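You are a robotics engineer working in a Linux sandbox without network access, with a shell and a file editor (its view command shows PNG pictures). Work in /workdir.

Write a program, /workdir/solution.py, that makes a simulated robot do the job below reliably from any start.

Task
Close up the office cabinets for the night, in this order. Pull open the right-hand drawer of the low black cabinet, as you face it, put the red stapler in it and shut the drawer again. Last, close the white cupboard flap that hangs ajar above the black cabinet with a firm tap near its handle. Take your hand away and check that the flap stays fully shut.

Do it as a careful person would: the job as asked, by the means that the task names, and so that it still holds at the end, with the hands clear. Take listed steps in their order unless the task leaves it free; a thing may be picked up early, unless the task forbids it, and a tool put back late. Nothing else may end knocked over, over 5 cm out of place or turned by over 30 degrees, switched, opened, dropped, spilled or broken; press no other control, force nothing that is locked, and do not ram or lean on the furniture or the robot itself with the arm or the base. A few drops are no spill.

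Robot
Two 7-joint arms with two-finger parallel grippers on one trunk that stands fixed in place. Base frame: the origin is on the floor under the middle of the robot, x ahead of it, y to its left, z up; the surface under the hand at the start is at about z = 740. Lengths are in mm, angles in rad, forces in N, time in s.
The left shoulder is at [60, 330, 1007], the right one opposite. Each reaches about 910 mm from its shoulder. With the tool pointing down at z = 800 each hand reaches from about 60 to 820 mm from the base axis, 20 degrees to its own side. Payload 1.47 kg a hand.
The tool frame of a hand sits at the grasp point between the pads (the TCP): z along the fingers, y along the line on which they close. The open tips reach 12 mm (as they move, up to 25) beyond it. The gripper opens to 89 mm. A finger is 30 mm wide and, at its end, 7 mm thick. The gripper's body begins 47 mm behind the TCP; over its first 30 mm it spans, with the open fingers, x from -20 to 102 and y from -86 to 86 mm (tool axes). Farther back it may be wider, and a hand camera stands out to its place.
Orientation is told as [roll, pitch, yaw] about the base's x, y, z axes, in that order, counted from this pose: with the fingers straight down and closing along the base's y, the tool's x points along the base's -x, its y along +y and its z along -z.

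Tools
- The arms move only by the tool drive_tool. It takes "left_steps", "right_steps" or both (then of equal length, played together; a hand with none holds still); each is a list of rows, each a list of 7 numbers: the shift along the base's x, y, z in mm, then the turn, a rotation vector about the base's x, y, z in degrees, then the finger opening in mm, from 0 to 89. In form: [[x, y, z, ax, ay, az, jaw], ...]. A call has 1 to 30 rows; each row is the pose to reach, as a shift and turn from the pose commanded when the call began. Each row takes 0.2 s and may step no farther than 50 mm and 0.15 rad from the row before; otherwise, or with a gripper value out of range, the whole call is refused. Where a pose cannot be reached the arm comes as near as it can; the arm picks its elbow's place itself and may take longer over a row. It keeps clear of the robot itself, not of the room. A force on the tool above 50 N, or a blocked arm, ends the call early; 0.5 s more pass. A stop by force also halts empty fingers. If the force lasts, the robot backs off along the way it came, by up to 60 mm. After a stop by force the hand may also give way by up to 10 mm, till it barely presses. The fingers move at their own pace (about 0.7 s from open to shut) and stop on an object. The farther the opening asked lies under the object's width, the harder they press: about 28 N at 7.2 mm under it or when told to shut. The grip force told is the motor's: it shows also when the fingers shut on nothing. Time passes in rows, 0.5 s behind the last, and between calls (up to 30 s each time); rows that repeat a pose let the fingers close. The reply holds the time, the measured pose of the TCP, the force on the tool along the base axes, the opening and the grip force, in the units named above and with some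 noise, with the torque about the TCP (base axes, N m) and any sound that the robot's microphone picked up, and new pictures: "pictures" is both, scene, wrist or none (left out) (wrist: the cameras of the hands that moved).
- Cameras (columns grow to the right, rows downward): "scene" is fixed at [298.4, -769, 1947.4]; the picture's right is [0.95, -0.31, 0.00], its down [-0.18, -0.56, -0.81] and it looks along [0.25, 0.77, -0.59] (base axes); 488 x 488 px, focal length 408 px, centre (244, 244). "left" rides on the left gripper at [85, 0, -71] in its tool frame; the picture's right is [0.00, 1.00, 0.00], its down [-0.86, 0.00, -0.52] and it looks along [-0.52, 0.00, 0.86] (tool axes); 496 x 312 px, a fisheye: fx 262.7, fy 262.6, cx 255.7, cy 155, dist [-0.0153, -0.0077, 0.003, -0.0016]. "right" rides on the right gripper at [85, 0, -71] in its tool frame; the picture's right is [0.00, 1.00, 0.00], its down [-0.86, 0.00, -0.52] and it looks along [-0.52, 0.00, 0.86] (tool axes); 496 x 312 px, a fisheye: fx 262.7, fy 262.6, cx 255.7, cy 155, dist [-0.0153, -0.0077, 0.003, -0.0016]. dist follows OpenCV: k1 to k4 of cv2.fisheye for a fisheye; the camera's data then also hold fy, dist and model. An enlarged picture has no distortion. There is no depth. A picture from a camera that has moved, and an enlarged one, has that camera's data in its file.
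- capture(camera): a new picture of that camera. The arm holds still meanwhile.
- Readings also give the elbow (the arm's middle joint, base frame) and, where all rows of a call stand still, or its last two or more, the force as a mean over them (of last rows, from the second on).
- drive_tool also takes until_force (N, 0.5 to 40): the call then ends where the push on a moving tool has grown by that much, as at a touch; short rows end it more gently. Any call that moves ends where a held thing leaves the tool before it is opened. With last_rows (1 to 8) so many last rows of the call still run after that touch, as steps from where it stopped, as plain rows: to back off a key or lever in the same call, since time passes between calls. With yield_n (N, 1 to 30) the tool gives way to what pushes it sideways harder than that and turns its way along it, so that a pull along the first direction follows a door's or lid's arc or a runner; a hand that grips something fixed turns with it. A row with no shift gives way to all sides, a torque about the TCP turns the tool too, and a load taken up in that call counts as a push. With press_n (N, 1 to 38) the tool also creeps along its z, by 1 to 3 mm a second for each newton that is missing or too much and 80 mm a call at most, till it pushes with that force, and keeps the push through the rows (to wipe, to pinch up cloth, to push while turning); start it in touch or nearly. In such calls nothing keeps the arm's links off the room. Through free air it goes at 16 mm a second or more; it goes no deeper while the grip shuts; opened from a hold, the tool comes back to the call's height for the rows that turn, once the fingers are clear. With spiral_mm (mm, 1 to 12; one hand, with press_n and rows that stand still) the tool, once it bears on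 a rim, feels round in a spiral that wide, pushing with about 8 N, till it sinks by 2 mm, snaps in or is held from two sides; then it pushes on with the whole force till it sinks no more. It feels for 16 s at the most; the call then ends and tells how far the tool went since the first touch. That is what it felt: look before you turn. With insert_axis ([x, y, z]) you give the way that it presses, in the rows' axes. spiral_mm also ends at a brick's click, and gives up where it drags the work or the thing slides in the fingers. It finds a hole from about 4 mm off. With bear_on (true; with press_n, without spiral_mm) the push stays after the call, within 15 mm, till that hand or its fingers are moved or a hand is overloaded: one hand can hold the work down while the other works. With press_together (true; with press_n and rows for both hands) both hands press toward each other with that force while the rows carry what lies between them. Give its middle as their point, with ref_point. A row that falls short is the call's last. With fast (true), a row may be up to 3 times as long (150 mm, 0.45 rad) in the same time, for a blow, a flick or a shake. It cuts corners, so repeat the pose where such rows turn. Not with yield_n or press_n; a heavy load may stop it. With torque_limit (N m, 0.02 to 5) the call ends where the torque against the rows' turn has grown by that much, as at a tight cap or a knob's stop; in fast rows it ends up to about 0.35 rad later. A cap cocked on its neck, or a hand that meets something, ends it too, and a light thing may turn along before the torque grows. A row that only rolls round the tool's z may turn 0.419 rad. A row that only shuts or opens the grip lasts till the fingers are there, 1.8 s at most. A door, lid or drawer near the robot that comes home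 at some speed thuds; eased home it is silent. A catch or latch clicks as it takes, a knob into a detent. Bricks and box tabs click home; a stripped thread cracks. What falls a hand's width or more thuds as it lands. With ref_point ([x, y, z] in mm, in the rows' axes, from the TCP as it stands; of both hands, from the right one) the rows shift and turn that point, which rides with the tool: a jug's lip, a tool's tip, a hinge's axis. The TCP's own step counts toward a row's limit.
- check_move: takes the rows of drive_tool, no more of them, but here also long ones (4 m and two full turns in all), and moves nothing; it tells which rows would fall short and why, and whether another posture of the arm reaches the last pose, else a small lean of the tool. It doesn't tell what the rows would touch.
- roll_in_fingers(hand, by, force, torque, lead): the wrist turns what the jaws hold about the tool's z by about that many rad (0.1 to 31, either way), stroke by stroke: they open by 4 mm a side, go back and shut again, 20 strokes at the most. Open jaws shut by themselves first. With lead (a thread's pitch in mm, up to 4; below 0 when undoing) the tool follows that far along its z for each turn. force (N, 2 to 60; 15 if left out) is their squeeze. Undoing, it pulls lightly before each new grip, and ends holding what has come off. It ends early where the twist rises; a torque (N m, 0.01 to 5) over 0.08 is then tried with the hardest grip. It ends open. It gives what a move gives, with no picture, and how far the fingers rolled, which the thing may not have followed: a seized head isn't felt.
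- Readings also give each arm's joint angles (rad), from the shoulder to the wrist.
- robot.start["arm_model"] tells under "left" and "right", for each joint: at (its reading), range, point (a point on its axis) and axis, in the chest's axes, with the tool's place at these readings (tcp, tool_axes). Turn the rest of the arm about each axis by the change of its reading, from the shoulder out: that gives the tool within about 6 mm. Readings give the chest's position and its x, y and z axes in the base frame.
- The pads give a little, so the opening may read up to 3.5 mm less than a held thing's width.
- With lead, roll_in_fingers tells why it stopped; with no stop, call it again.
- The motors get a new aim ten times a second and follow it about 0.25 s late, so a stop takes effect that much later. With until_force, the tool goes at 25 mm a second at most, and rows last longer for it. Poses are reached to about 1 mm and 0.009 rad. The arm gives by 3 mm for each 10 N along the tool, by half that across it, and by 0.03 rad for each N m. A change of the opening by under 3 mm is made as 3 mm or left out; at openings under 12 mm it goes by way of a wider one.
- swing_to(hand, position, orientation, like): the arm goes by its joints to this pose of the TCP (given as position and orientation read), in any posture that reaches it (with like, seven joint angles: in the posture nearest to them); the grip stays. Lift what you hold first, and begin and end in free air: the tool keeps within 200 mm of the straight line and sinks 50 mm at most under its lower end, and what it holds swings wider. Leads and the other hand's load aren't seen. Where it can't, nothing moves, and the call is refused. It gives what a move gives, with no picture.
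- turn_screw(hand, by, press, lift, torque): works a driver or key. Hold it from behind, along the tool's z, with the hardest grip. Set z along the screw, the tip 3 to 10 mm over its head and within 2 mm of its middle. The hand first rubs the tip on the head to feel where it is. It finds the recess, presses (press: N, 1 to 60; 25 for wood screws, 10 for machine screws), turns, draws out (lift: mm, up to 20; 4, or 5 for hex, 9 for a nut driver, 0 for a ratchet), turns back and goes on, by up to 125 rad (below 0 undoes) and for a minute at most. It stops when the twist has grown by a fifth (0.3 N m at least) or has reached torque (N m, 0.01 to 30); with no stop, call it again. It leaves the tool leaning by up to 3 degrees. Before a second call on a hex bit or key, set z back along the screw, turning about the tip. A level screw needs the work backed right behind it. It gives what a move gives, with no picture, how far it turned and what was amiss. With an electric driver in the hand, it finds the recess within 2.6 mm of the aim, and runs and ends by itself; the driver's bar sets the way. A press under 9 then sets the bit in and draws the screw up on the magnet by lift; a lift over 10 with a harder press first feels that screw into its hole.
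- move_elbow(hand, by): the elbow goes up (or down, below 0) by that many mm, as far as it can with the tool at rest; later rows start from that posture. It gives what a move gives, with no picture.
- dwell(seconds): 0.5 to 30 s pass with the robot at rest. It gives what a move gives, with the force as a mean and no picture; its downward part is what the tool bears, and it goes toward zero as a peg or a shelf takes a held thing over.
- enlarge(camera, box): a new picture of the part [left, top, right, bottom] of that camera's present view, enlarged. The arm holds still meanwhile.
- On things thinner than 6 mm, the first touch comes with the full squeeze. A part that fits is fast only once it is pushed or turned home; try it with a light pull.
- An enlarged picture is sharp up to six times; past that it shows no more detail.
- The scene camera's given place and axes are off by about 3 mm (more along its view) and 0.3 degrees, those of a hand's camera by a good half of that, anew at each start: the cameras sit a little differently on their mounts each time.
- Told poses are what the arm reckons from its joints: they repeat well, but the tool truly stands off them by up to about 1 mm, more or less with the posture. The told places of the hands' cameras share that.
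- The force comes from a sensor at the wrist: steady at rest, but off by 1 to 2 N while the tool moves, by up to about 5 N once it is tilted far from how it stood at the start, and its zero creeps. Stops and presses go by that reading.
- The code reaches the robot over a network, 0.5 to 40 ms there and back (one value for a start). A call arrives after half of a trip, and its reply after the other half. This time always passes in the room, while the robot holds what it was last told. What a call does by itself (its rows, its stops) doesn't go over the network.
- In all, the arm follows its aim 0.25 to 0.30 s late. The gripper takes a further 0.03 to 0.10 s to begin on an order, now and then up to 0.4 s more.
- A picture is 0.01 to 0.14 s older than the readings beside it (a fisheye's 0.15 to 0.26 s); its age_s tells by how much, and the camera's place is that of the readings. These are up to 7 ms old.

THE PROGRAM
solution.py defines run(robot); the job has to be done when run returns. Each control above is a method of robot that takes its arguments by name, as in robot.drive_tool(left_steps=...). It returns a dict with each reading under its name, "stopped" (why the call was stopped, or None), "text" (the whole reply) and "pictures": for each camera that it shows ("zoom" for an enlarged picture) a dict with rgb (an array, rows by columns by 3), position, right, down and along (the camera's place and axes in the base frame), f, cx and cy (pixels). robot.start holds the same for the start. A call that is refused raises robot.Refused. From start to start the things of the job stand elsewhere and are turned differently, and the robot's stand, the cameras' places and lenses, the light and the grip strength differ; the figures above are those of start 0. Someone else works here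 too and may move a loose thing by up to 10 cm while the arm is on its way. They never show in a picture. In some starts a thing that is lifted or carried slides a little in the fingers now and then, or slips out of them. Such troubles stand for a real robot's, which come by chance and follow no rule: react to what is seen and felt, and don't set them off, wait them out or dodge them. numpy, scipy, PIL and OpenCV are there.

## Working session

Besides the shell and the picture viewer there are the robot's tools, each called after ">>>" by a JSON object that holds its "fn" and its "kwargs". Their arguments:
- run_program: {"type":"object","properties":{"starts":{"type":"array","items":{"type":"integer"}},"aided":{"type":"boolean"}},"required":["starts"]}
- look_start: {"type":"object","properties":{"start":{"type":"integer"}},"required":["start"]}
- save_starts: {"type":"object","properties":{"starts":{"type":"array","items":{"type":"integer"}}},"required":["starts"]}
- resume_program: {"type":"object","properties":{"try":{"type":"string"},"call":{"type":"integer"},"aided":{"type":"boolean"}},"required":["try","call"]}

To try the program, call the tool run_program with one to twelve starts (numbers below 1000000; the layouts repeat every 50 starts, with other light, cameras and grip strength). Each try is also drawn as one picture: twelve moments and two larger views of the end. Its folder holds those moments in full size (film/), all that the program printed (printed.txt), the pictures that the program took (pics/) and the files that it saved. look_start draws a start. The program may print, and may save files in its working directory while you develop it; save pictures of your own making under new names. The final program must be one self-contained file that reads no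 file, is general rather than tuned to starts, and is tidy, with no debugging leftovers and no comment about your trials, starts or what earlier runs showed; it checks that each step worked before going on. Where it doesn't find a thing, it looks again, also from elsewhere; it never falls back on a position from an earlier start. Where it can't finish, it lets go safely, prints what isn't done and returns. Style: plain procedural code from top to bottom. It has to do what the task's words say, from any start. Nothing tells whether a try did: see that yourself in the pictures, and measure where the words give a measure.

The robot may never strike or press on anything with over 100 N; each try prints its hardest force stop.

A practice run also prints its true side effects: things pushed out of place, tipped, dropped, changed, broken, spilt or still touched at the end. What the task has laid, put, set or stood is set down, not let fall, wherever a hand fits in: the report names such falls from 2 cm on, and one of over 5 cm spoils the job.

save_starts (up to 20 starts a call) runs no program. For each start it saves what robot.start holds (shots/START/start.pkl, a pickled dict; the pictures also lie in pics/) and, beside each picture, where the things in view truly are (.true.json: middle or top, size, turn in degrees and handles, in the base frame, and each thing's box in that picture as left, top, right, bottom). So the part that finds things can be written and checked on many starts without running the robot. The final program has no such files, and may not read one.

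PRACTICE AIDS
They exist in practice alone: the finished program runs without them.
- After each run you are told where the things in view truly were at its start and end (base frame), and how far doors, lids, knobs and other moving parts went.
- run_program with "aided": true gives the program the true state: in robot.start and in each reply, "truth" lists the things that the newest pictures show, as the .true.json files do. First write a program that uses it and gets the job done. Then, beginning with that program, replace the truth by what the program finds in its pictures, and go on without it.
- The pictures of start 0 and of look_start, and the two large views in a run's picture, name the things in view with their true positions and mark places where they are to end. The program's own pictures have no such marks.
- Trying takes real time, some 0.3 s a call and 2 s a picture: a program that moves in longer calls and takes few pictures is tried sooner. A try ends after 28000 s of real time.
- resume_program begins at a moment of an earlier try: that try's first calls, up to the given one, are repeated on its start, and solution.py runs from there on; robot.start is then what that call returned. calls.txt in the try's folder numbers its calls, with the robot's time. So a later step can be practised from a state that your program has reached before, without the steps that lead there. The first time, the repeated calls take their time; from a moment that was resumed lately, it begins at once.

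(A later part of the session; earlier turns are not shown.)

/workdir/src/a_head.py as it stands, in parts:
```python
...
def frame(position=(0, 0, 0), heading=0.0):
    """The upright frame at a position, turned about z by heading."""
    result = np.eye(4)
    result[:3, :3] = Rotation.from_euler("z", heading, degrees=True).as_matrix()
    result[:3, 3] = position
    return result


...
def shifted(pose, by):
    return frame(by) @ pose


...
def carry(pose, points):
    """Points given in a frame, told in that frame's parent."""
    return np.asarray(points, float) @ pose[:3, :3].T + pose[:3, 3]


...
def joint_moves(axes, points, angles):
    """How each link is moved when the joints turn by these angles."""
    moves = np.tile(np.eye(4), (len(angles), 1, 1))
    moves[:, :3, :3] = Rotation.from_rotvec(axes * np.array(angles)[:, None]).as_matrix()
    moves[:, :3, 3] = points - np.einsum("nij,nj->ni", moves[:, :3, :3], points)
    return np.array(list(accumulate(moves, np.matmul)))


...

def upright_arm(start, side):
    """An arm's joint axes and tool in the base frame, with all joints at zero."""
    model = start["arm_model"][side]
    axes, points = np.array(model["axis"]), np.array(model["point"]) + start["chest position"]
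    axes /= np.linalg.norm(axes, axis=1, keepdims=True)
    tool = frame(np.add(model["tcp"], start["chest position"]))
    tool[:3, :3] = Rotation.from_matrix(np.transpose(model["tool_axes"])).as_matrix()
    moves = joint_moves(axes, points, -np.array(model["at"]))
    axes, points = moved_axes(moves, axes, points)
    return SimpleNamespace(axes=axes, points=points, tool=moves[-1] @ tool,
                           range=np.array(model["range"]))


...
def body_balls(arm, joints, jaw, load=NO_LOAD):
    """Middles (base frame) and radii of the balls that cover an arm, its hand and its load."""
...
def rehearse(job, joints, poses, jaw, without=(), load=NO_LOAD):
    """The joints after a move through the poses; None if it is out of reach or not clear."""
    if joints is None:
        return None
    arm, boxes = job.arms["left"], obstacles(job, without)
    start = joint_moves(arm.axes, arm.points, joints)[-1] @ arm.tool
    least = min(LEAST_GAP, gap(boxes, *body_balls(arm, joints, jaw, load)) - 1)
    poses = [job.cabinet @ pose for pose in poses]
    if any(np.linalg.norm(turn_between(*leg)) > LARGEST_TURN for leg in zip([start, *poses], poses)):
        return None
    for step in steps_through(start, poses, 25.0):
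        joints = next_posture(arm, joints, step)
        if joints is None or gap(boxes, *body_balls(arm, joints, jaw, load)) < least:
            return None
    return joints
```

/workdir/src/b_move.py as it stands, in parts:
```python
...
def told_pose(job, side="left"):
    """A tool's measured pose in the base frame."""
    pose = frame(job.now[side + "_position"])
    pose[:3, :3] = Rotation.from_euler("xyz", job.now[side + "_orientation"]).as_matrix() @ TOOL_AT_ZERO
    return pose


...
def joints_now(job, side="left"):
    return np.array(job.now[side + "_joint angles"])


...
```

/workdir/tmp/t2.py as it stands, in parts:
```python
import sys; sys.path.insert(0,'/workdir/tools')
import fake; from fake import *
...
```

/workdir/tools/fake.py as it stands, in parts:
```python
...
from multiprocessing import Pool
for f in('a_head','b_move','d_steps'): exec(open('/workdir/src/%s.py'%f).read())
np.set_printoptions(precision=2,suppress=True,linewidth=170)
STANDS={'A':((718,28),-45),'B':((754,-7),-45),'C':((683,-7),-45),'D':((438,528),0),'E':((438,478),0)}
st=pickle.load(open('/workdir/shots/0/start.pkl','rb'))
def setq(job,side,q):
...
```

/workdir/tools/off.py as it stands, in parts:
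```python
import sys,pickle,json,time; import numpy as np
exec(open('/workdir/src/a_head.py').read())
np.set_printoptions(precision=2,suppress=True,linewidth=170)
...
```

>>> {"fn": "run_program", "kwargs": {"starts": [7,9,5,29,13,15], "aided": true}}

```text
start 7: the program ran to its end; ended at 108 s after 45 calls; force stops 0; side effects: none; picture: runs/015_start7/film.png
truly, at the start (base frame, mm): right base drawer middle [899.0, 138.0, 841.0], slid to 0.0 (shut 0.0, open 374.0); stapler middle [851.0, 21.0, 971.0], turned 68.0 degrees; right cupboard flap middle [722.0, 250.0, 1580.0], turned to 20.0 degrees (shut 0.0, open 85.0); price list middle [580.0, 339.0, 959.0], turned 39.0 degrees; service log middle [318.0, 601.0, 961.0], turned 45.0 degrees; colour meter middle [477.0, -432.0, 855.0], turned -105.0 degrees
truly, at the end (base frame, mm): right base drawer middle [899.0, 138.0, 841.0], slid to -0.0 (shut 0.0, open 374.0); right cupboard flap middle [773.0, 300.0, 1571.0], turned to 0.0 degrees (shut 0.0, open 85.0)
truly, parts that move: right base drawer slides from 0 (shut) to 374 (open) mm: 0 at the start, 0 to 295 on the way, -0 at the end; right cupboard flap turns from 0 (shut) to 85 (open) degrees: 20 at the start, 0 to 20 on the way, 0 at the end; stapler arm turns from 0 (shut) to 9 (open) degrees: -0 at the start, -0 to 0.2 on the way, -0 at the end; hole punch lever turns from 0 (shut) to 16 (open) degrees: -0 at the start, -0 to -0 on the way, -0 at the end; middle base drawer slides from 0 (shut) to 374 (open) mm: 0 at the start, 0 to 0 on the way, 0 at the end; right base door turns from 0 (shut) to 100 (open) degrees: 0 at the start, 0 to 0 on the way, 0 at the end
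stapler [ 49.  88. 955.] 113 0; stapler [  10. -107.  812.] 84 0; flap 20.0; flap 0.0;

start 9: the program ran to its end; ended at 103 s after 45 calls; force stops 0; side effects: none; picture: runs/015_start9/film.png
truly, at the start (base frame, mm): right base drawer middle [864.0, 174.0, 841.0], slid to 0.0 (shut 0.0, open 374.0); stapler middle [870.0, 132.0, 971.0], turned 133.0 degrees; right cupboard flap middle [687.0, 285.0, 1580.0], turned to 20.0 degrees (shut 0.0, open 85.0); price list middle [544.0, 375.0, 959.0], turned 39.0 degrees; colour meter middle [442.0, -397.0, 855.0], turned -105.0 degrees; service log middle [283.0, 636.0, 961.0], turned 45.0 degrees; hole punch lever middle [710.0, 252.0, 1013.0], turned to -0.0 degrees (shut 0.0, open 16.0)
truly, at the end (base frame, mm): right base drawer middle [864.0, 174.0, 841.0], slid to 0.0 (shut 0.0, open 374.0); right cupboard flap middle [737.0, 336.0, 1571.0], turned to -0.0 degrees (shut 0.0, open 85.0); mains cable spool middle [417.0, -785.0, 925.0], turned -135.0 degrees
truly, parts that move: right base drawer slides from 0 (shut) to 374 (open) mm: 0 at the start, 0 to 295.6 on the way, 0 at the end; right cupboard flap turns from 0 (shut) to 85 (open) degrees: 20 at the start, -0 to 20 on the way, -0 at the end; hole punch lever turns from 0 (shut) to 16 (open) degrees: -0 at the start, -0 to -0 on the way, -0 at the end; stapler arm turns from 0 (shut) to 9 (open) degrees: -0 at the start, -0 to -0 on the way, -0 at the end; middle base drawer slides from 0 (shut) to 374 (open) mm: 0 at the start, 0 to 0 on the way, 0 at the end; right base door turns from 0 (shut) to 100 (open) degrees: 0 at the start, 0 to 0 on the way, 0 at the end
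stapler [ 34. 181. 955.] 178 0; stapler [   1. -105.  812.] 178 0; flap 20.0; flap -0.0;

start 5: the program ran to its end; ended at 104 s after 46 calls; force stops 0; side effects: none; picture: runs/015_start5/film.png
truly, at the start (base frame, mm): right base drawer middle [438.0, 734.0, 841.0], slid to 0.0 (shut 0.0, open 374.0); stapler middle [439.0, 661.0, 971.0], turned -11.0 degrees; right cupboard flap middle [234.0, 688.0, 1580.0], turned to 20.0 degrees (shut 0.0, open 85.0); hole punch lever middle [274.0, 680.0, 1013.0], turned to -0.0 degrees (shut 0.0, open 16.0); stapler arm middle [440.0, 661.0, 996.0], turned to -0.0 degrees (shut 0.0, open 9.0)
truly, at the end (base frame, mm): right base drawer middle [438.0, 734.0, 841.0], slid to 0.0 (shut 0.0, open 374.0); right cupboard flap middle [234.0, 759.0, 1571.0], turned to 0.0 degrees (shut 0.0, open 85.0)
truly, parts that move: right base drawer slides from 0 (shut) to 374 (open) mm: 0 at the start, 0 to 298.3 on the way, 0 at the end; right cupboard flap turns from 0 (shut) to 85 (open) degrees: 20 at the start, 0 to 20 on the way, 0 at the end; hole punch lever turns from 0 (shut) to 16 (open) degrees: -0 at the start, -0 to -0 on the way, -0 at the end; stapler arm turns from 0 (shut) to 9 (open) degrees: -0 at the start, -0 to -0 on the way, -0 at the end; middle base drawer slides from 0 (shut) to 374 (open) mm: 0 at the start, 0 to 0 on the way, 0 at the end; right base door turns from 0 (shut) to 100 (open) degrees: 0 at the start, 0 to 0 on the way, 0 at the end
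stapler [  1. 133. 955.] -11 0; stapler [ 16. -47. 811.] -17 91; flap 20.0; flap 0.0;

start 29: the program ran to its end; ended at 102 s after 46 calls; force stops 0; side effects: none; picture: runs/015_start29/film.png
truly, at the start (base frame, mm): right base drawer middle [438.0, 684.0, 841.0], slid to 0.0 (shut 0.0, open 374.0); stapler middle [482.0, 625.0, 971.0], turned 12.0 degrees; right cupboard flap middle [234.0, 638.0, 1580.0], turned to 20.0 degrees (shut 0.0, open 85.0); hole punch lever middle [274.0, 630.0, 1013.0], turned to -0.0 degrees (shut 0.0, open 16.0); stapler arm middle [483.0, 625.0, 996.0], turned to -0.0 degrees (shut 0.0, open 9.0); hole punch middle [270.0, 640.0, 974.0], turned 20.0 degrees; sealed deionised water bottle middle [630.0, 630.0, 1110.0], turned -30.0 degrees
truly, at the end (base frame, mm): right base drawer middle [438.0, 684.0, 841.0], slid to -0.0 (shut 0.0, open 374.0); right cupboard flap middle [234.0, 709.0, 1571.0], turned to 0.0 degrees (shut 0.0, open 85.0)
truly, parts that move: right base drawer slides from 0 (shut) to 374 (open) mm: 0 at the start, 0 to 297.1 on the way, -0 at the end; right cupboard flap turns from 0 (shut) to 85 (open) degrees: 20 at the start, 0 to 20 on the way, 0 at the end; hole punch lever turns from 0 (shut) to 16 (open) degrees: -0 at the start, -0 to -0 on the way, -0 at the end; stapler arm turns from 0 (shut) to 9 (open) degrees: -0 at the start, -0 to 0.1 on the way, -0 at the end; middle base drawer slides from 0 (shut) to 374 (open) mm: 0 at the start, 0 to 0 on the way, 0 at the end; right base door turns from 0 (shut) to 100 (open) degrees: 0 at the start, 0 to 0 on the way, 0 at the end
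stapler [ 44. 147. 955.] 12 0; stapler [   0. -106.  812.] 12 0; flap 20.0; flap 0.0;

start 13: the program ran to its end; ended at 105 s after 46 calls; force stops 0; side effects: none; picture: runs/015_start13/film.png
truly, at the start (base frame, mm): right base drawer middle [438.0, 734.0, 841.0], slid to 0.0 (shut 0.0, open 374.0); stapler middle [438.0, 740.0, 971.0], turned -2.0 degrees; right cupboard flap middle [234.0, 688.0, 1580.0], turned to 20.0 degrees (shut 0.0, open 85.0); hole punch lever middle [274.0, 680.0, 1013.0], turned to -0.0 degrees (shut 0.0, open 16.0)
truly, at the end (base frame, mm): right base drawer middle [438.0, 734.0, 841.0], slid to -0.0 (shut 0.0, open 374.0); right cupboard flap middle [234.0, 759.0, 1571.0], turned to -0.0 degrees (shut 0.0, open 85.0)
truly, parts that move: right base drawer slides from 0 (shut) to 374 (open) mm: 0 at the start, 0 to 298.7 on the way, -0 at the end; right cupboard flap turns from 0 (shut) to 85 (open) degrees: 20 at the start, -0 to 20 on the way, -0 at the end; hole punch lever turns from 0 (shut) to 16 (open) degrees: -0 at the start, -0 to -0 on the way, -0 at the end; stapler arm turns from 0 (shut) to 9 (open) degrees: -0 at the start, -0 to -0 on the way, -0 at the end; middle base drawer slides from 0 (shut) to 374 (open) mm: 0 at the start, 0 to 0 on the way, 0 at the end; right base door turns from 0 (shut) to 100 (open) degrees: 0 at the start, 0 to 0 on the way, 0 at the end
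stapler [  0. 212. 955.] -2 0; stapler [   1. -106.  812.] -2 0; flap 20.0; flap -0.0;

start 15: the program ran to its end; ended at 143 s after 81 calls; force stops 1, the hardest at 50 N; side effects: none; picture: runs/015_start15/film.png
truly, at the start (base frame, mm): right base drawer middle [864.0, 174.0, 841.0], slid to 0.0 (shut 0.0, open 374.0); stapler middle [868.0, 101.0, 971.0], turned 145.0 degrees; right cupboard flap middle [687.0, 285.0, 1580.0], turned to 20.0 degrees (shut 0.0, open 85.0); price list middle [544.0, 375.0, 959.0], turned 39.0 degrees; colour meter middle [442.0, -397.0, 855.0], turned -105.0 degrees; service log middle [283.0, 636.0, 961.0], turned 45.0 degrees; hole punch lever middle [710.0, 252.0, 1013.0], turned to -0.0 degrees (shut 0.0, open 16.0)
truly, at the end (base frame, mm): right base drawer middle [864.0, 174.0, 841.0], slid to 0.0 (shut 0.0, open 374.0); right cupboard flap middle [737.0, 336.0, 1571.0], turned to 0.0 degrees (shut 0.0, open 85.0); mains cable spool middle [417.0, -785.0, 925.0], turned -135.0 degrees
truly, parts that move: right base drawer slides from 0 (shut) to 374 (open) mm: 0 at the start, 0 to 295.5 on the way, 0 at the end; right cupboard flap turns from 0 (shut) to 85 (open) degrees: 20 at the start, 0 to 20 on the way, 0 at the end; hole punch lever turns from 0 (shut) to 16 (open) degrees: -0 at the start, -0 to -0 on the way, -0 at the end; stapler arm turns from 0 (shut) to 9 (open) degrees: -0 at the start, -0 to 9 on the way, -0 at the end; middle base drawer slides from 0 (shut) to 374 (open) mm: 0 at the start, 0 to 0 on the way, 0 at the end; right base door turns from 0 (shut) to 100 (open) degrees: 0 at the start, 0 to 0 on the way, 0 at the end
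stapler [ 54. 158. 955.] -170 0; stapler [  6. 144. 955.] -169 0; stapler [ 14.  68. 954.] -171 91; stapler [ 12.  80. 954.] -166 91; stapler [ -3. -92. 811.] -162 91; flap 20.0; flap 0.0;
```

```bash
cd /workdir && f(){ sed -e 's/the force on the tool changed by as much as was asked; the commanded.*\[/TOUCH [/' -e 's/ q \[[^]]*\]//' | cut -c1-200; }; grep -v "^see" runs/015_start5/trace.txt | sed -n 13,26p | f; echo; grep -v "^see" runs/015_start15/trace.txt | sed -n 13,62p | f; grep posture runs/015_start{7,9}/trace.txt
```

```text
find t 37.2 [ -90.1 -100.6 1189.1] F [-0.9  0.2  0.7] w 88.9 q4 2.63   ('stapler', [1.0, 133.0, 955.0], -11, 0) -0.0
   play t45 n31 [ -21.  134. 1090.] miss 1 F [-0.6 -0.3  0.6] w 79.9   
   play t48 n2 [ -10.  132. 1036.] miss 1 F [-0.8 -0.4  0.4] w 79.9 {'until_force': 4}  
   play t50 n1 [   1.  132. 1003.] miss 1 F [-0.3 -0.5  0.5] w 79.9 {'until_force': 4}  
   play t51 n3 [   0.  133. 1003.] miss 1 F [ 0.6 -0.5  0.6] w 35.6   
   play t52 n1 [   1.  133. 1025.] miss 0 F [-0.6 -0.2 -1.6] w 35.6   
   play t54 n10 [  -1. -106. 1025.] miss 0 F [-0.4  0.2 -1.5] w 35.6   
   play t56 n5 [   0. -107.  919.] miss 19 F [-0.5 -0.1  0.1] w 0.0  stopped in row 5 (left hand): the held thing left the tool; the commanded pose is now the measured o ['heard: thud, thud']
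   play t58 n3 [  -0. -107.  919.] miss 0 F [-0.5 -0.1  0.6] w 79.9   
   play t59 n3 [ -22. -106. 1005.] miss 1 F [-0.5 -0.1  0.8] w 79.9   
   play t61 n9 [ -89. -100. 1190.] miss 1 F [-0.9  0.3  0.8] w 88.9   
posture [-0.12 -1.21  0.13  2.66 -0.67  0.94  0.96] [-0.1  -1.21  0.11  2.66 -0.69  0.95  0.95] 
find t 62.5 [ -89.4 -100.6 1189.9] F [-0.6  0.   0.6] w 88.9 q4 2.66   ('stapler', [16.0, -47.0, 811.0], -17, 91) -0.0
   play t67 n11 [ -79. -348.  888.] miss 0 F [-0.6  0.4  0.5] w 38.2   

find t 35.9 [ -90.65  -99.56 1190.7 ] F [-0.28  0.14 -0.3 ] w 88.9 q4 1.89   ('stapler', [54.0, 158.0, 955.0], -170, 0) -0.0
   play t39 n8 [   9.  141. 1076.] miss 1 F [-0.2 -0.1  0.1] w 80.1   
   play t42 n2 [  30.  150. 1030.] miss 1 F [-0.4 -0.1  0.2] w 80.1 {'until_force': 4}  
   play t44 n3 [  31.  150. 1030.] miss 0 F [-0.3 -0.1  0. ] w 80.1   
   play t46 n3 [ -13.  133. 1100.] miss 2 F [-0.2 -0.2  0. ] w 80.1   
   play t48 n7 [ -91.  -99. 1192.] miss 2 F [-0.1  0.1 -0.2] w 88.9   
posture [ 0.94 -0.08 -0.27  1.89 -1.05  0.69  1.3 ] [ 0.89 -0.08 -0.21  1.89 -1.05  0.68  1.3 ] 
find t 48.3 [ -90.58  -99.07 1191.5 ] F [-0.14  0.14 -0.2 ] w 88.9 q4 1.89   ('stapler', [6.0, 144.0, 955.0], -169, 0) -0.0
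   play t50 n7 [ -23.  126. 1087.] miss 0 F [-0.1  0.4  0.1] w 80.1   
   play t53 n2 [  -9.  135. 1036.] miss 1 F [-0.3 -0.1  0.1] w 80.1 {'until_force': 4}  
   play t55 n1 [   5.  143. 1004.] miss 1 F [-0.3 -0.   0.3] w 80.1 {'until_force': 4}  
   play t57 n3 [   5.  143. 1004.] miss 0 F [-0.2 -0.1  0.4] w 36.3   
   play t58 n1 [   5.  143. 1027.] miss 0 F [-0.6 -0.1 -1.4] w 36.3   
   play t60 n10 [   1.   -1. 1027.] miss 105 F [-0.1 -0.2  0.1] w 0.0  stopped in row 6 (left hand): the held thing left the tool; the commanded pose is now the measured o 
   play t61 n3 [   2.   -1. 1027.] miss 0 F [-0.2  0.1  0.1] w 80.1   
   play t63 n3 [ -27.  -17. 1109.] miss 0 F [-0.1 -0.1  0.1] w 80.1   
   play t65 n6 [ -90. -101. 1190.] miss 1 F [-0.3 -0.1  0. ] w 88.9   
posture [ 0.99 -0.08 -0.3   1.89 -1.06  0.7   1.3 ] [ 0.89 -0.08 -0.21  1.89 -1.05  0.68  1.3 ] 
find t 65.4 [ -89.8  -101.12 1190.1 ] F [-0.28 -0.14  0.  ] w 88.9 q4 1.89   ('stapler', [14.0, 68.0, 954.0], -171, 91) -0.0
   play t68 n7 [ -19.   63. 1083.] miss 1 F [-0.1  0.3 -0.5] w 80.1   
   play t70 n2 [  -2.   65. 1032.] miss 1 F [-0.1 -0.2  0.2] w 80.1 {'until_force': 4}  
   play t73 n1 [  14.   68. 1001.] miss 0 F [ 0.1 -0.2  0.2] w 80.1 {'until_force': 4}  
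   play t74 n3 [  14.   68. 1004.] miss 3 F [ 0.2 -0.6  3.6] w 46.9   ['heard: thud']
   play t75 n17 [  14.   68. 1004.] miss 162 F [ 0.1 -0.2  0.8] w 46.9 {'until_force': 4} stopped in row 2 (left hand): the force on the tool changed by as much as was asked; the commanded p 
   play t77 n3 [  14.   68. 1004.] miss 0 F [-0.1 -0.   0.3] w 80.1   
   play t78 n3 [ -18.   62. 1084.] miss 2 F [ 0.1  0.1 -0.1] w 80.1   
   play t81 n7 [ -90.  -99. 1191.] miss 1 F [-0.1 -0.   0.1] w 88.9   
posture [ 0.99 -0.08 -0.31  1.89 -1.06  0.69  1.3 ] [ 0.89 -0.08 -0.21  1.89 -1.05  0.68  1.3 ] 
find t 80.7 [ -90.23  -99.14 1190.6 ] F [-0.14 -0.    0.1 ] w 88.9 q4 1.89   ('stapler', [12.0, 80.0, 954.0], -166, 91) -0.0
   play t83 n6 [ -19.   69. 1084.] miss 0 F [-0.4  0.1 -0.1] w 80.1   
   play t86 n2 [  -4.   74. 1034.] miss 1 F [ 0.1 -0.1  0.2] w 80.1 {'until_force': 4}  
   play t88 n1 [  12.   79. 1002.] miss 1 F [-0.1 -0.6  0.4] w 80.1 {'until_force': 4}  
   play t90 n3 [  11.   80. 1005.] miss 3 F [-0.7  0.3  3.6] w 47.3   ['heard: thud']
   play t91 n1 [  11.   79. 1019.] miss 5 F [-0.3  0.3 -2.7] w 46.9   
   play t93 n8 [   0. -106. 1026.] miss 2 F [-0.1 -0.  -2. ] w 46.0   
   play t95 n6 [   0. -106.  901.] miss 1 F [ 0.1  0.  -1.7] w 46.0   
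   play t97 n6 [  -1. -106.  867.] miss 25 F [-0.1 -0.1 -1.5] w 46.0 {'until_force': 4} stopped in row 5 (left hand): the force on the tool changed by as much as was asked; the commanded p 
   play t99 n3 [  -1. -106.  867.] miss 0 F [ 0.1 -0.1  0.2] w 79.6   
   play t100 n3 [ -32. -117.  948.] miss 1 F [ 0.  -0.3  0. ] w 79.6   
   play t102 n7 [ -89.  -99. 1191.] miss 1 F [-0.1 -0.   0. ] w 88.4   
posture [ 0.87 -0.07 -0.2   1.88 -1.04  0.68  1.29] [ 0.89 -0.08 -0.21  1.89 -1.05  0.68  1.3 ] 
find t 103.0 [ -88.81  -98.57 1191.  ] F [-0.07  0.21  0.  ] w 88.4 q4 1.88   ('stapler', [-3.0, -92.0, 811.0], -162, 91) -0.0
   play t106 n11 [ -90. -348.  877.] miss 1 F [-0.6  0.3 -0.3] w 38.5   
   play t108 n2 [ -72. -304.  862.] miss 1 F [-0.2  0.2  0.1] w 38.5 {'until_force': 8}  
   play t110 n3 [ -72. -304.  862.] miss 0 F [-1.  -0.1 -0.2] w 11.7 {'yield_n': 4}  
   play t123 n21 [-72.  -8. 861.] miss 15 F [-1.8 -1.2  0.1] w 11.2 {'until_force': 12} stopped in row 21 (left hand): TOUCH ['heard: thud']
   play t125 n3 [-72.  -8. 861.] miss 0 F [-0.1  0.3  0.3] w 37.6   
   play t127 n7 [-147.  -48. 1042.] miss 1 F [-0.3  0.4  0. ] w 37.6   
   play t129 n11 [ -89. -100. 1190.] miss 1 F [-0.2  0.1 -0.1] w 88.9   
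drawer t 129.4 [ -89.38 -100.41 1190.4 ] F [-0.21  0.07 -0.1 ] w 88.9 q4 1.89   ('stapler', [-3.0, 204.0, 811.0], -162, 91) 
runs/015_start7/trace.txt:posture [ 1.15  0.11 -0.5   1.71 -0.95  0.67  1.24] [ 1.15  0.1  -0.5   1.71 -0.95  0.65  1.25] 
runs/015_start7/trace.txt:posture [ 1.12  0.1  -0.47  1.71 -0.95  0.66  1.26] [ 1.15  0.1  -0.5   1.71 -0.95  0.65  1.25] 
runs/015_start9/trace.txt:posture [ 0.95 -0.08 -0.27  1.89 -1.06  0.68  1.3 ] [ 0.9  -0.08 -0.22  1.89 -1.05  0.69  1.3 ] 
runs/015_start9/trace.txt:posture [ 0.93 -0.08 -0.25  1.89 -1.05  0.69  1.3 ] [ 0.9  -0.08 -0.22  1.89 -1.05  0.69  1.3 ] 
```

View /workdir/runs/015_start15/film.png

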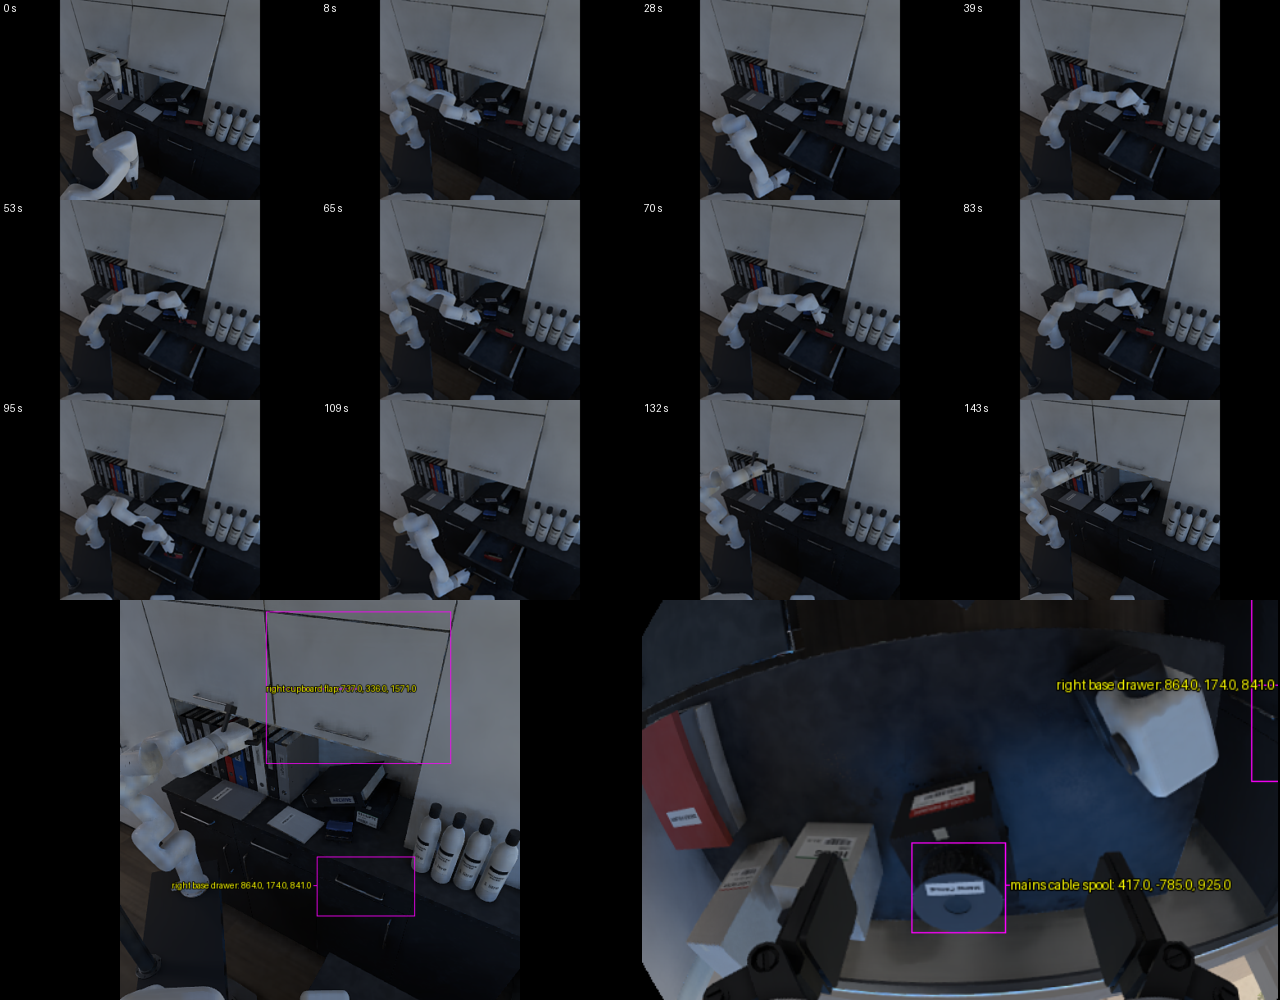

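```bash
cd /workdir && cat > tools/dump.py <<'E'
import sys,pickle,numpy as np,cv2
def mont(ims,cols,out,labels=None,gamma=0.6):
    ims=[np.ascontiguousarray((255*(np.clip(i,0,255)/255.)**gamma).astype(np.uint8)) for i in ims]
    h=max(i.shape[0] for i in ims); w=max(i.shape[1] for i in ims); rows=-(-len(ims)//cols)
    M=np.zeros((rows*h,cols*w,3),np.uint8)
    for k,i in enumerate(ims):
        if labels: cv2.putText(i,str(labels[k]),(2,12),0,0.45,(255,255,0),1)
        M[k//cols*h:k//cols*h+i.shape[0],k%cols*w:k%cols*w+i.shape[1]]=i
    cv2.imwrite(out,M[:,:,::-1])
def load(run): return pickle.load(open('/workdir/runs/%s/data.pkl'%run,'rb'))
E
python3 - <<'E'
import sys; sys.path.insert(0,'tools'); from dump import *
D=load('015_start15'); print([(i,d['tag']) for i,d in enumerate(D)])
D5=load('015_start5'); print([(i,d['tag']) for i,d in enumerate(D5)])
S=[D[7],D[9],D[10],D[11],D[12],D[14],D[15],D[21],D5[8]]
mont([d['pic']['rgb'] for d in S],3,'tmp/m.png',[d['tag'] for d in S])
print([t for t in D[11]['truth'] if 'stapler' in t['name']])
print([t for t in D[7]['truth'] if 'stapler' in t['name']])
E
```

```text
[(0, 'scene'), (1, 'over'), (2, 'drawer'), (3, 'find'), (4, 'see'), (5, 'see'), (6, 'find'), (7, 'see'), (8, 'see'), (9, 'see'), (10, 'see'), (11, 'find'), (12, 'see'), (13, 'see'), (14, 'see'), (15, 'see'), (16, 'find'), (17, 'see'), (18, 'see'), (19, 'see'), (20, 'see'), (21, 'find'), (22, 'drawer'), (23, 'flap'), (24, 'flap')]
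[(0, 'scene'), (1, 'over'), (2, 'drawer'), (3, 'find'), (4, 'see'), (5, 'see'), (6, 'see'), (7, 'see'), (8, 'find'), (9, 'drawer'), (10, 'flap'), (11, 'flap')]
[{'name': 'stapler', 'centre': [776.0, 66.0, 974.0], 'size': [150.0, 38.0, 32.0], 'yaw': 144.0, 'tilt': 91, 'foot_top_z': [954.0, 993.0]}, {'name': 'stapler arm', 'centre': [760.0, 47.0, 973.0], 'handles': [[785.0, 11.0, 973.0]], 'moves': 'turns', 'axis': [-0.01, -0.02, 1.0], 'pivot': [724.0, 95.0, 974.0], 'now': -0.0, 'shut_open': [0.0, 9.0]}]
[{'name': 'stapler', 'centre': [824.0, 125.0, 971.0], 'size': [150.0, 38.0, 32.0], 'yaw': 146.0, 'tilt': 0, 'foot_top_z': [955.0, 987.0]}, {'name': 'stapler arm', 'centre': [823.0, 126.0, 996.0], 'handles': [[857.0, 103.0, 1011.0]], 'moves': 'turns', 'axis': [0.55, 0.83, 0.0], 'pivot': [775.0, 158.0, 979.0], 'now': -0.0, 'shut_open': [0.0, 9.0]}]
```

View /workdir/tmp/m.png

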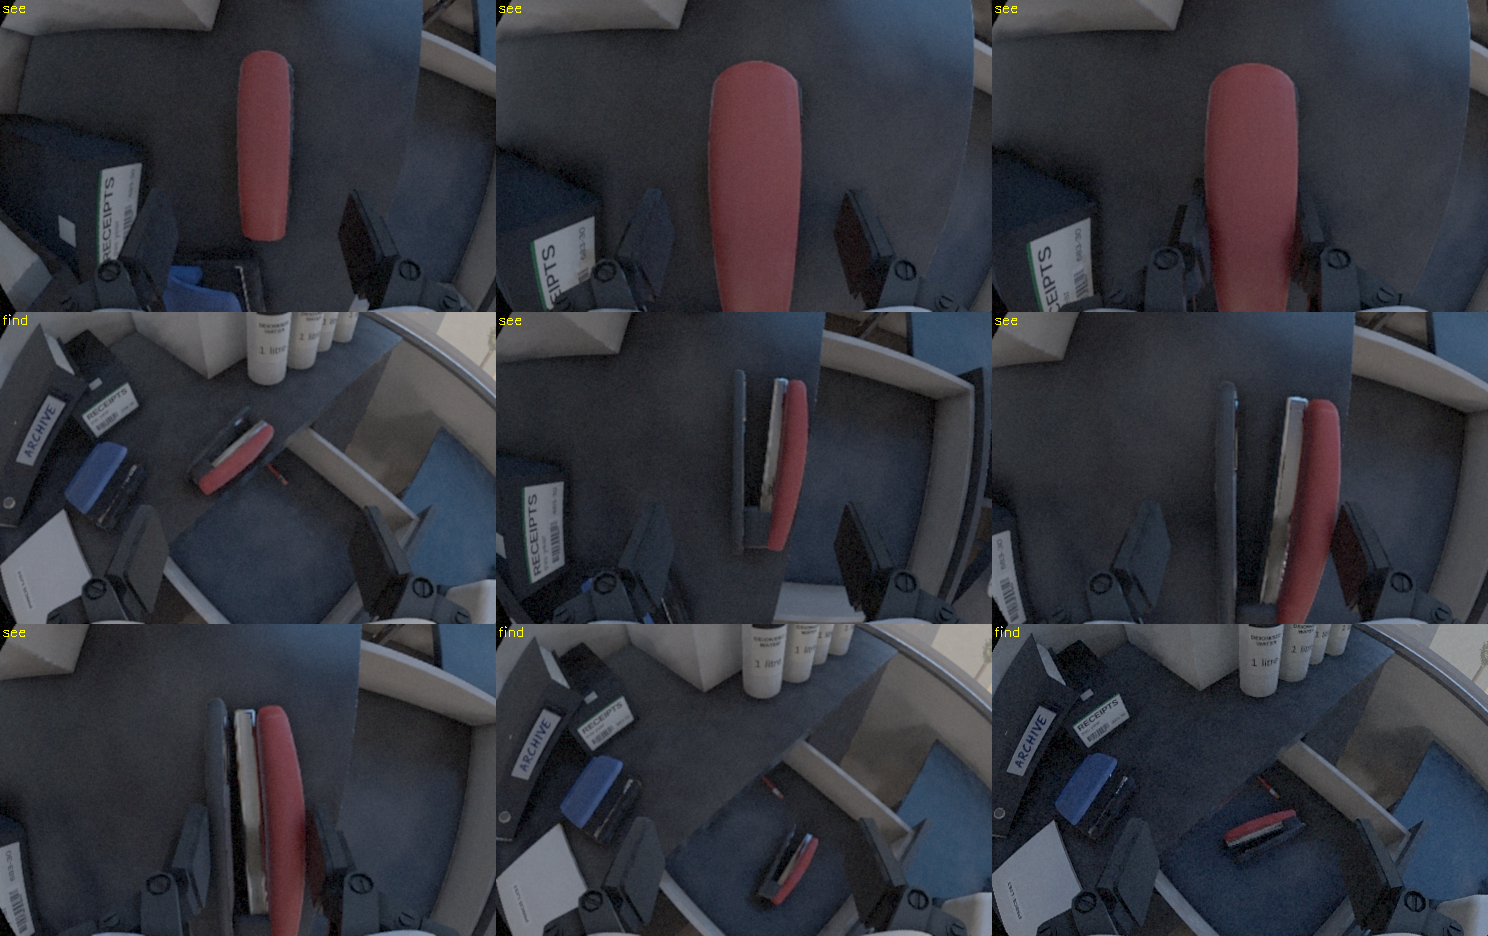

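```bash
cd /workdir && cat > src/c0_cam.py <<'E'


# ---------------------------------------------------------------- pictures

def camera_axes(picture):
    return np.array([picture["right"], picture["down"], picture["along"]])


def bent(picture, angle):
    """How far from the centre, in focal lengths, a ray at this angle meets the picture."""
    if picture.get("model") != "fisheye":
        return np.tan(np.minimum(angle, 1.5))
    angle = np.minimum(angle, 1.5)
    return angle * np.polyval([*picture["dist"][::-1], 1.0], angle ** 2)


def project(picture, points):
    """The pixels (column, row) at which points in the base frame are seen."""
    local = (points - picture["position"]) @ camera_axes(picture).T
    aside = np.hypot(local[..., 0], local[..., 1]) + 1e-9
    scale = bent(picture, np.arctan2(aside, local[..., 2])) / aside
    focal = np.array([picture["f"], picture.get("fy", picture["f"])])
    return local[..., :2] * scale[..., None] * focal + (picture["cx"] - 0.5, picture["cy"] - 0.5)


def sight_lines(picture, pixels):
    """Unit directions in the base frame along which these pixels look."""
    focal = np.array([picture["f"], picture.get("fy", picture["f"])])
    flat = (pixels - np.array([picture["cx"] - 0.5, picture["cy"] - 0.5])) / focal
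    aside = np.linalg.norm(flat, axis=-1, keepdims=True) + 1e-9
    angles = np.linspace(0, 1.4, 500)
    angle = np.interp(aside, bent(picture, angles), angles)
    return np.concatenate([flat / aside * np.sin(angle), np.cos(angle)], -1) @ camera_axes(picture)


def hidden_by_arms(job, picture):
    """Which pixels the arms and fingers may cover, and the picture's rim."""
    height, width = picture["rgb"].shape[:2]
    lines = sight_lines(picture, np.dstack(np.meshgrid(np.arange(width), np.arange(height))))
    hidden = np.ones((height, width), bool)
    hidden[2:-2, 2:-2] = False
    for side, arm in job.arms.items():
        middles, radii = body_balls(arm, joints_now(job, side), job.now[side + "_grip_width"])
        middles += (told_pose(job, side) - tool_pose(arm, joints_now(job, side)))[:3, 3]
        for middle, radius in zip(middles - picture["position"], radii):
            if np.linalg.norm(middle) > 2 * radius:
                hidden |= lines @ middle > np.sqrt(middle @ middle - radius ** 2)
    return hidden
E
python3 - <<'E'
p='/workdir/src/a_head.py'; s=open(p).read()
s=s.replace('''def upright_arm(''','''def tool_pose(arm, joints):
    return joint_moves(arm.axes, arm.points, joints)[-1] @ arm.tool


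def upright_arm(''').replace("start = joint_moves(arm.axes, arm.points, joints)[-1] @ arm.tool","start = tool_pose(arm, joints)")
open(p,'w').write(s)
E
cat > tools/see.py <<'E'
import sys,pickle,glob,time,os,numpy as np
sys.path.insert(0,'/workdir/tools'); from dump import *
for f in os.environ.get('SRC','a_head b_move c0_cam').split(): exec(open('/workdir/src/%s.py'%f).read())
np.set_printoptions(precision=2,suppress=True,linewidth=170)
st=pickle.load(open('/workdir/shots/0/start.pkl','rb')); ARMS={h:upright_arm(st,h) for h in('left','right')}
def tr(d,name):
    for t in d['truth']:
        if t['name']==name: return t
def asjob(d):
    dr=tr(d,'right base drawer')
    return SimpleNamespace(now=d['now'],arms=ARMS,cabinet=d['cabinet'],drawer_out=dr['now'] if dr else 0,flap_angle=20,punch=None,stapler=None,jaw=89.)
def true_pose(d):
    t=tr(d,'stapler'); a=tr(d,'stapler arm')
    if t is None: return None
    P=frame(t['centre'],t['yaw'])
    if t['tilt']>45:
        if a is None: return None
        P[:3,:3]=P[:3,:3]@Rotation.from_euler('x',-90*np.sign(a['axis'][2]),degrees=True).as_matrix()
    return np.linalg.inv(d['cabinet'])@P@frame((0,0,-16))
def alldata(tags,pat='*'):
    for f in sorted(glob.glob('/workdir/runs/%s/data.pkl'%pat)):
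        for i,d in enumerate(pickle.load(open(f,'rb'))):
            if d['tag'] in tags: d['id']=f.split('/')[-2].replace('_start','s')+':%d'%i; yield d
E
cat > tmp/t3.py <<'E'
exec(open('/workdir/tools/see.py').read())
S=list(alldata(('see','find'),'015_start15'))[:6]+list(alldata(('see',),'014_start[23]'))+list(alldata(('scene',),'014_start1'))
ims=[]
for d in S:
    p=d['pic']; im=p['rgb'].copy(); h=hidden_by_arms(asjob(d),p)
    rgb=cv2.GaussianBlur(im.astype(np.float32),(0,0),0.8); red=(rgb[...,0]-rgb[...,1:].max(2))/(rgb[...,0]+8)
    print(d['id'],np.median(red[red>0.3]) if (red>0.3).any() else 0,np.median(rgb[red>0.3],0))
    im[red>0.25]=(255,0,0); e=h^cv2.erode(h.astype(np.uint8),np.ones((3,3))).astype(bool); im[e]=(0,255,0); ims.append(im[-312:])
mont(ims,3,'tmp/m.png',[d['id'] for d in S])
E
python3 tmp/t3.py
```

```text
015s15:3 0.4767224 [53.96 21.33 24.11]
015s15:4 0.4876671 [54.97 21.1  23.75]
015s15:5 0.47170955 [55.94 22.34 25.8 ]
015s15:6 0.4665239 [55.99 22.18 25.2 ]
015s15:7 0.47351927 [54.74 21.53 24.74]
015s15:8 0.46258402 [56.28 22.86 26.44]
014s2:4 0.41657636 [51.89 21.1  25.75]
014s3:4 0.45884442 [63.93 25.88 30.64]
014s1:0 0.43597078 [45.72 18.49 22.94]
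```

View /workdir/tmp/m.png

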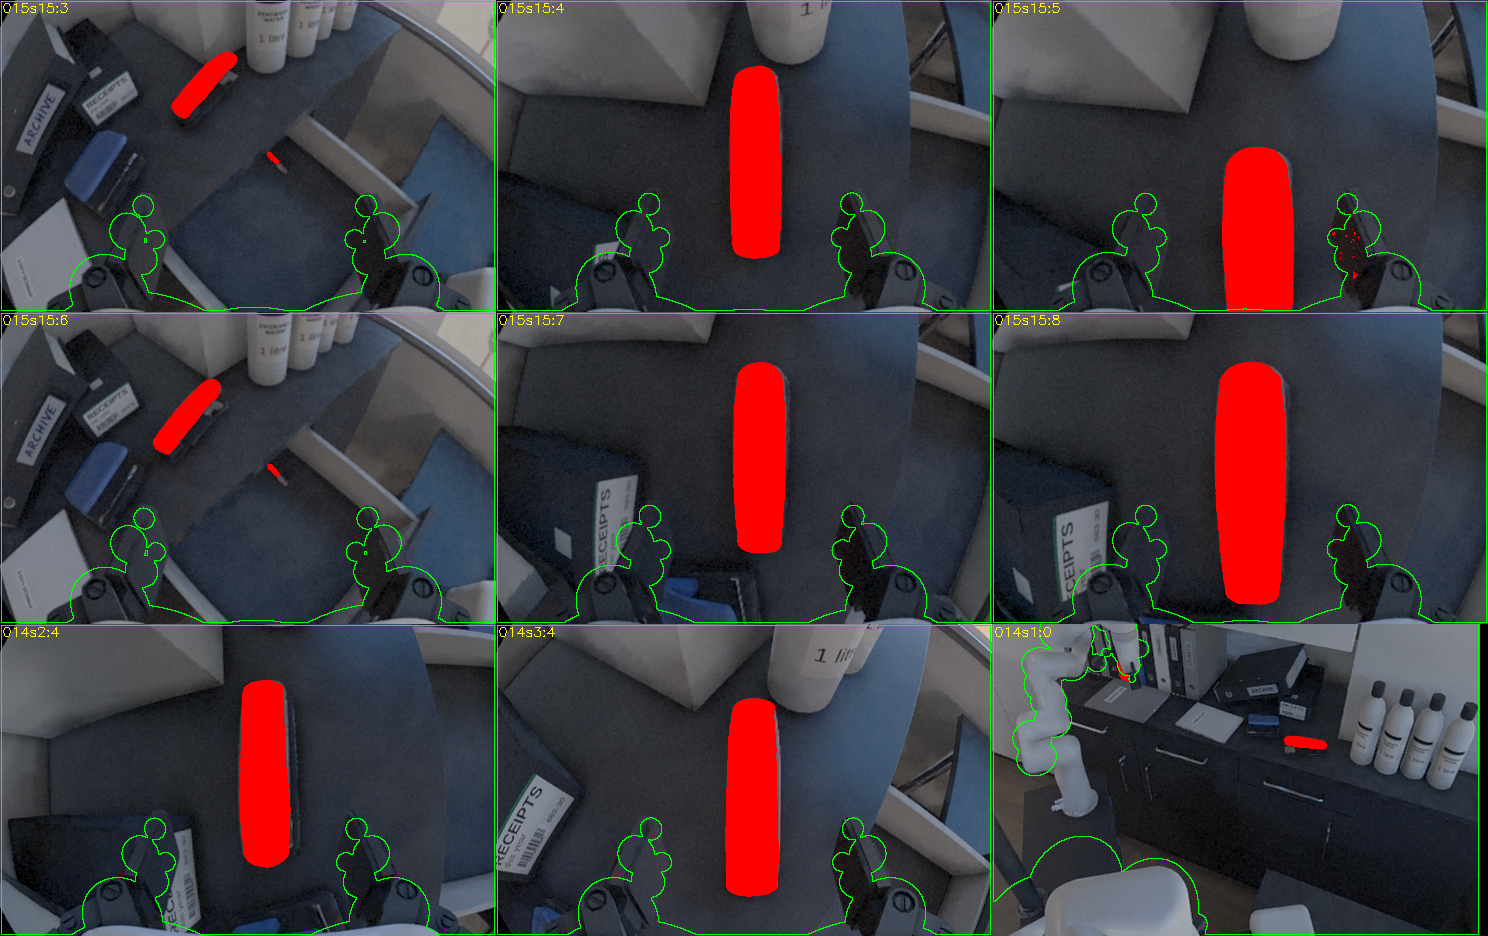

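```bash
cd /workdir && python3 - <<'E'
p='/workdir/src/c0_cam.py'; s=open(p).read()
s=s.replace("    return hidden\n","    return cv2.dilate(hidden.astype(np.uint8), np.ones((7, 7))) > 0\n").replace("hidden[2:-2, 2:-2]","hidden[1:-1, 1:-1]")
s+='''

def coloured_outlines(job, picture, channel):
    """The outlines of the red (channel 0) or blue (2) patches, the largest first.

    An outline tells how far the patch reaches in each direction across the line of sight
    to it, and in which of these directions something may be cutting it short.
    """
    rgb = cv2.GaussianBlur(picture["rgb"].astype(np.float32), (0, 0), 0.8)
    excess = (rgb[..., channel] - np.delete(rgb, channel, 2).max(2)) / (rgb[..., channel] + 8)
    mask = cv2.morphologyEx((excess > 0.25).astype(np.uint8), cv2.MORPH_OPEN, np.ones((3, 3)))
    borders = cv2.findContours(mask, cv2.RETR_EXTERNAL, cv2.CHAIN_APPROX_NONE)[0]
    hidden, to_cabinet = hidden_by_arms(job, picture), np.linalg.inv(job.cabinet)
    around = np.radians(np.arange(0, 360, 10))
    for border in sorted(borders, key=cv2.contourArea, reverse=True)[:6]:
        if cv2.contourArea(border) < 60:
            break
        pixels = border[:, 0]
        lines = sight_lines(picture, pixels) @ job.cabinet[:3, :3]
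        sight = lines.mean(0) / np.linalg.norm(lines.mean(0))
        lengthwise = np.linalg.svd(lines - np.outer(lines @ sight, sight), full_matrices=False)[2][0]
        directions = np.outer(np.cos(around), lengthwise) + np.outer(np.sin(around), np.cross(sight, lengthwise))
        reach = lines @ directions.T / (lines @ sight)[:, None] + 0.5 / picture["f"]
        covered = hidden[pixels[:, 1], pixels[:, 0], None]
        yield SimpleNamespace(eye=carry(to_cabinet, picture["position"]), sight=sight, lengthwise=lengthwise,
                              directions=directions, reach=reach.max(0),
                              cut=(covered & (reach > reach.max(0) - 1 / picture["f"])).any(0))


def outline_misfit(outline, points):
    """By how many mm the hull of the points stands out from the outline, in each direction."""
    lines = points - outline.eye
    depth = np.maximum(lines @ outline.sight, 20)
    misfit = ((lines @ outline.directions.T / depth[:, None]).max(0) - outline.reach) * depth.mean()
    return np.where(outline.cut, np.minimum(misfit, 0), misfit)
'''
open(p,'w').write(s)
E
cat > tmp/shape.py <<'E'
exec(open('/workdir/tools/see.py').read())
items=[]
for d in alldata(('see','find','over','drawer')):
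    P=true_pose(d)
    if P is None: continue
    job=asjob(d)
    if d['tag']=='see' and d['now']['left_grip_width']<60: continue
    a=tr(d,'stapler arm')
    if a and a['now']>0.3: continue
    c=carry(P,(0,0,47))
    for o in coloured_outlines(job,d['pic'],0):
        v=c-o.eye
        if np.linalg.norm(v-o.sight*(v@o.sight))<25 and o.cut.sum()<10 and not(d['tag']=='drawer' and c[2]<900): items.append((d['id'],P,o)); break
print(len(items),sum(abs(P[2,2])<.5 for _,P,_ in items))
pickle.dump(items,open('tmp/items.pkl','wb'))
def shape(s):
    s=s.reshape(-1,5); pts=[]
    for x,w,lo,sh,top in s: pts+=[(x,k*w,z) for k in(-1,1) for z in(lo,sh)]+[(x,k*w*0.55,top) for k in(-1,1)]
    return np.array(pts)
s0=np.array([(-72,9,50,56,59),(-64,15,48,56,62),(-40,17,45,54,61),(0,18,40,50,58),(40,17,35,44,51),(66,14,32,38,43)],float).ravel()
def poses(s):
    pts=shape(s); out=[]
    for i,P,o in items:
        def mv(p): return frame(P[:3,3]+(p[0],p[1],0),p[2])@shifted(P,-P[:3,3])
        r=least_squares(lambda p:np.r_[outline_misfit(o,carry(mv(p),pts)),np.array(p)*0.25],[0,0,0]); out.append((mv(r.x),r.x,np.sqrt(np.mean(r.fun[:-3]**2))))
    return out
s=s0; Q=[(P,0,0) for _,P,_ in items]
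for it in range(6):
    wts=[(3 if abs(P[2,2])<.5 else 1)*min(1,250/np.linalg.norm(P[:3,3]-o.eye)) for _,P,o in items]
    f=lambda s:np.concatenate([w*outline_misfit(o,carry(q[0],shape(s))) for (i,P,o),q,w in zip(items,Q,wts)]+[(s-s0)*0.5])
    s=least_squares(f,s,loss='soft_l1',max_nfev=15).x; Q=poses(s)
    print(it,np.mean([q[2] for q in Q]),np.mean([q[1] for q in Q],0),np.std([q[1] for q in Q],0))
print(s.reshape(-1,5).round(1))
print(sorted([(round(q[2],1),i[0]) for q,i in zip(Q,items)])[-8:])
E
OMP_NUM_THREADS=1 python3 tmp/shape.py
```

```text
105 8
0 1.7289342363209745 [-0.55  0.35  0.61] [3.63 2.95 1.66]
1 1.7163167898945004 [-0.62  0.13  0.62] [3.67 2.98 1.7 ]
2 1.7117419480031297 [-0.67  0.    0.64] [3.69 3.   1.7 ]
3 1.7088489084894993 [-0.72 -0.1   0.65] [3.7  3.01 1.7 ]
4 1.7062993717324038 [-0.75 -0.16  0.66] [3.71 3.03 1.72]
5 1.7042962019889265 [-0.77 -0.21  0.68] [3.71 3.04 1.73]
[[-67.6   0.8  48.4  55.9  55.9]
 [-63.3  13.2  46.6  54.9  56.7]
 [-47.9  17.4  46.7  55.1  59.1]
 [ -0.1  17.8  39.6  52.3  57.8]
 [ 42.6  17.4  31.2  45.9  49.6]
 [ 69.5  13.6  29.   38.2  42.4]]
[(np.float64(2.7), '014s18:3'), (np.float64(2.7), '014s18:5'), (np.float64(4.1), '014s3:4'), (np.float64(4.2), '015s29:8'), (np.float64(5.3), '014s1:5'), (np.float64(12.6), '014s4:5'), (np.float64(14.0), '014s2:5'), (np.float64(14.0), '015s13:8')]
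```

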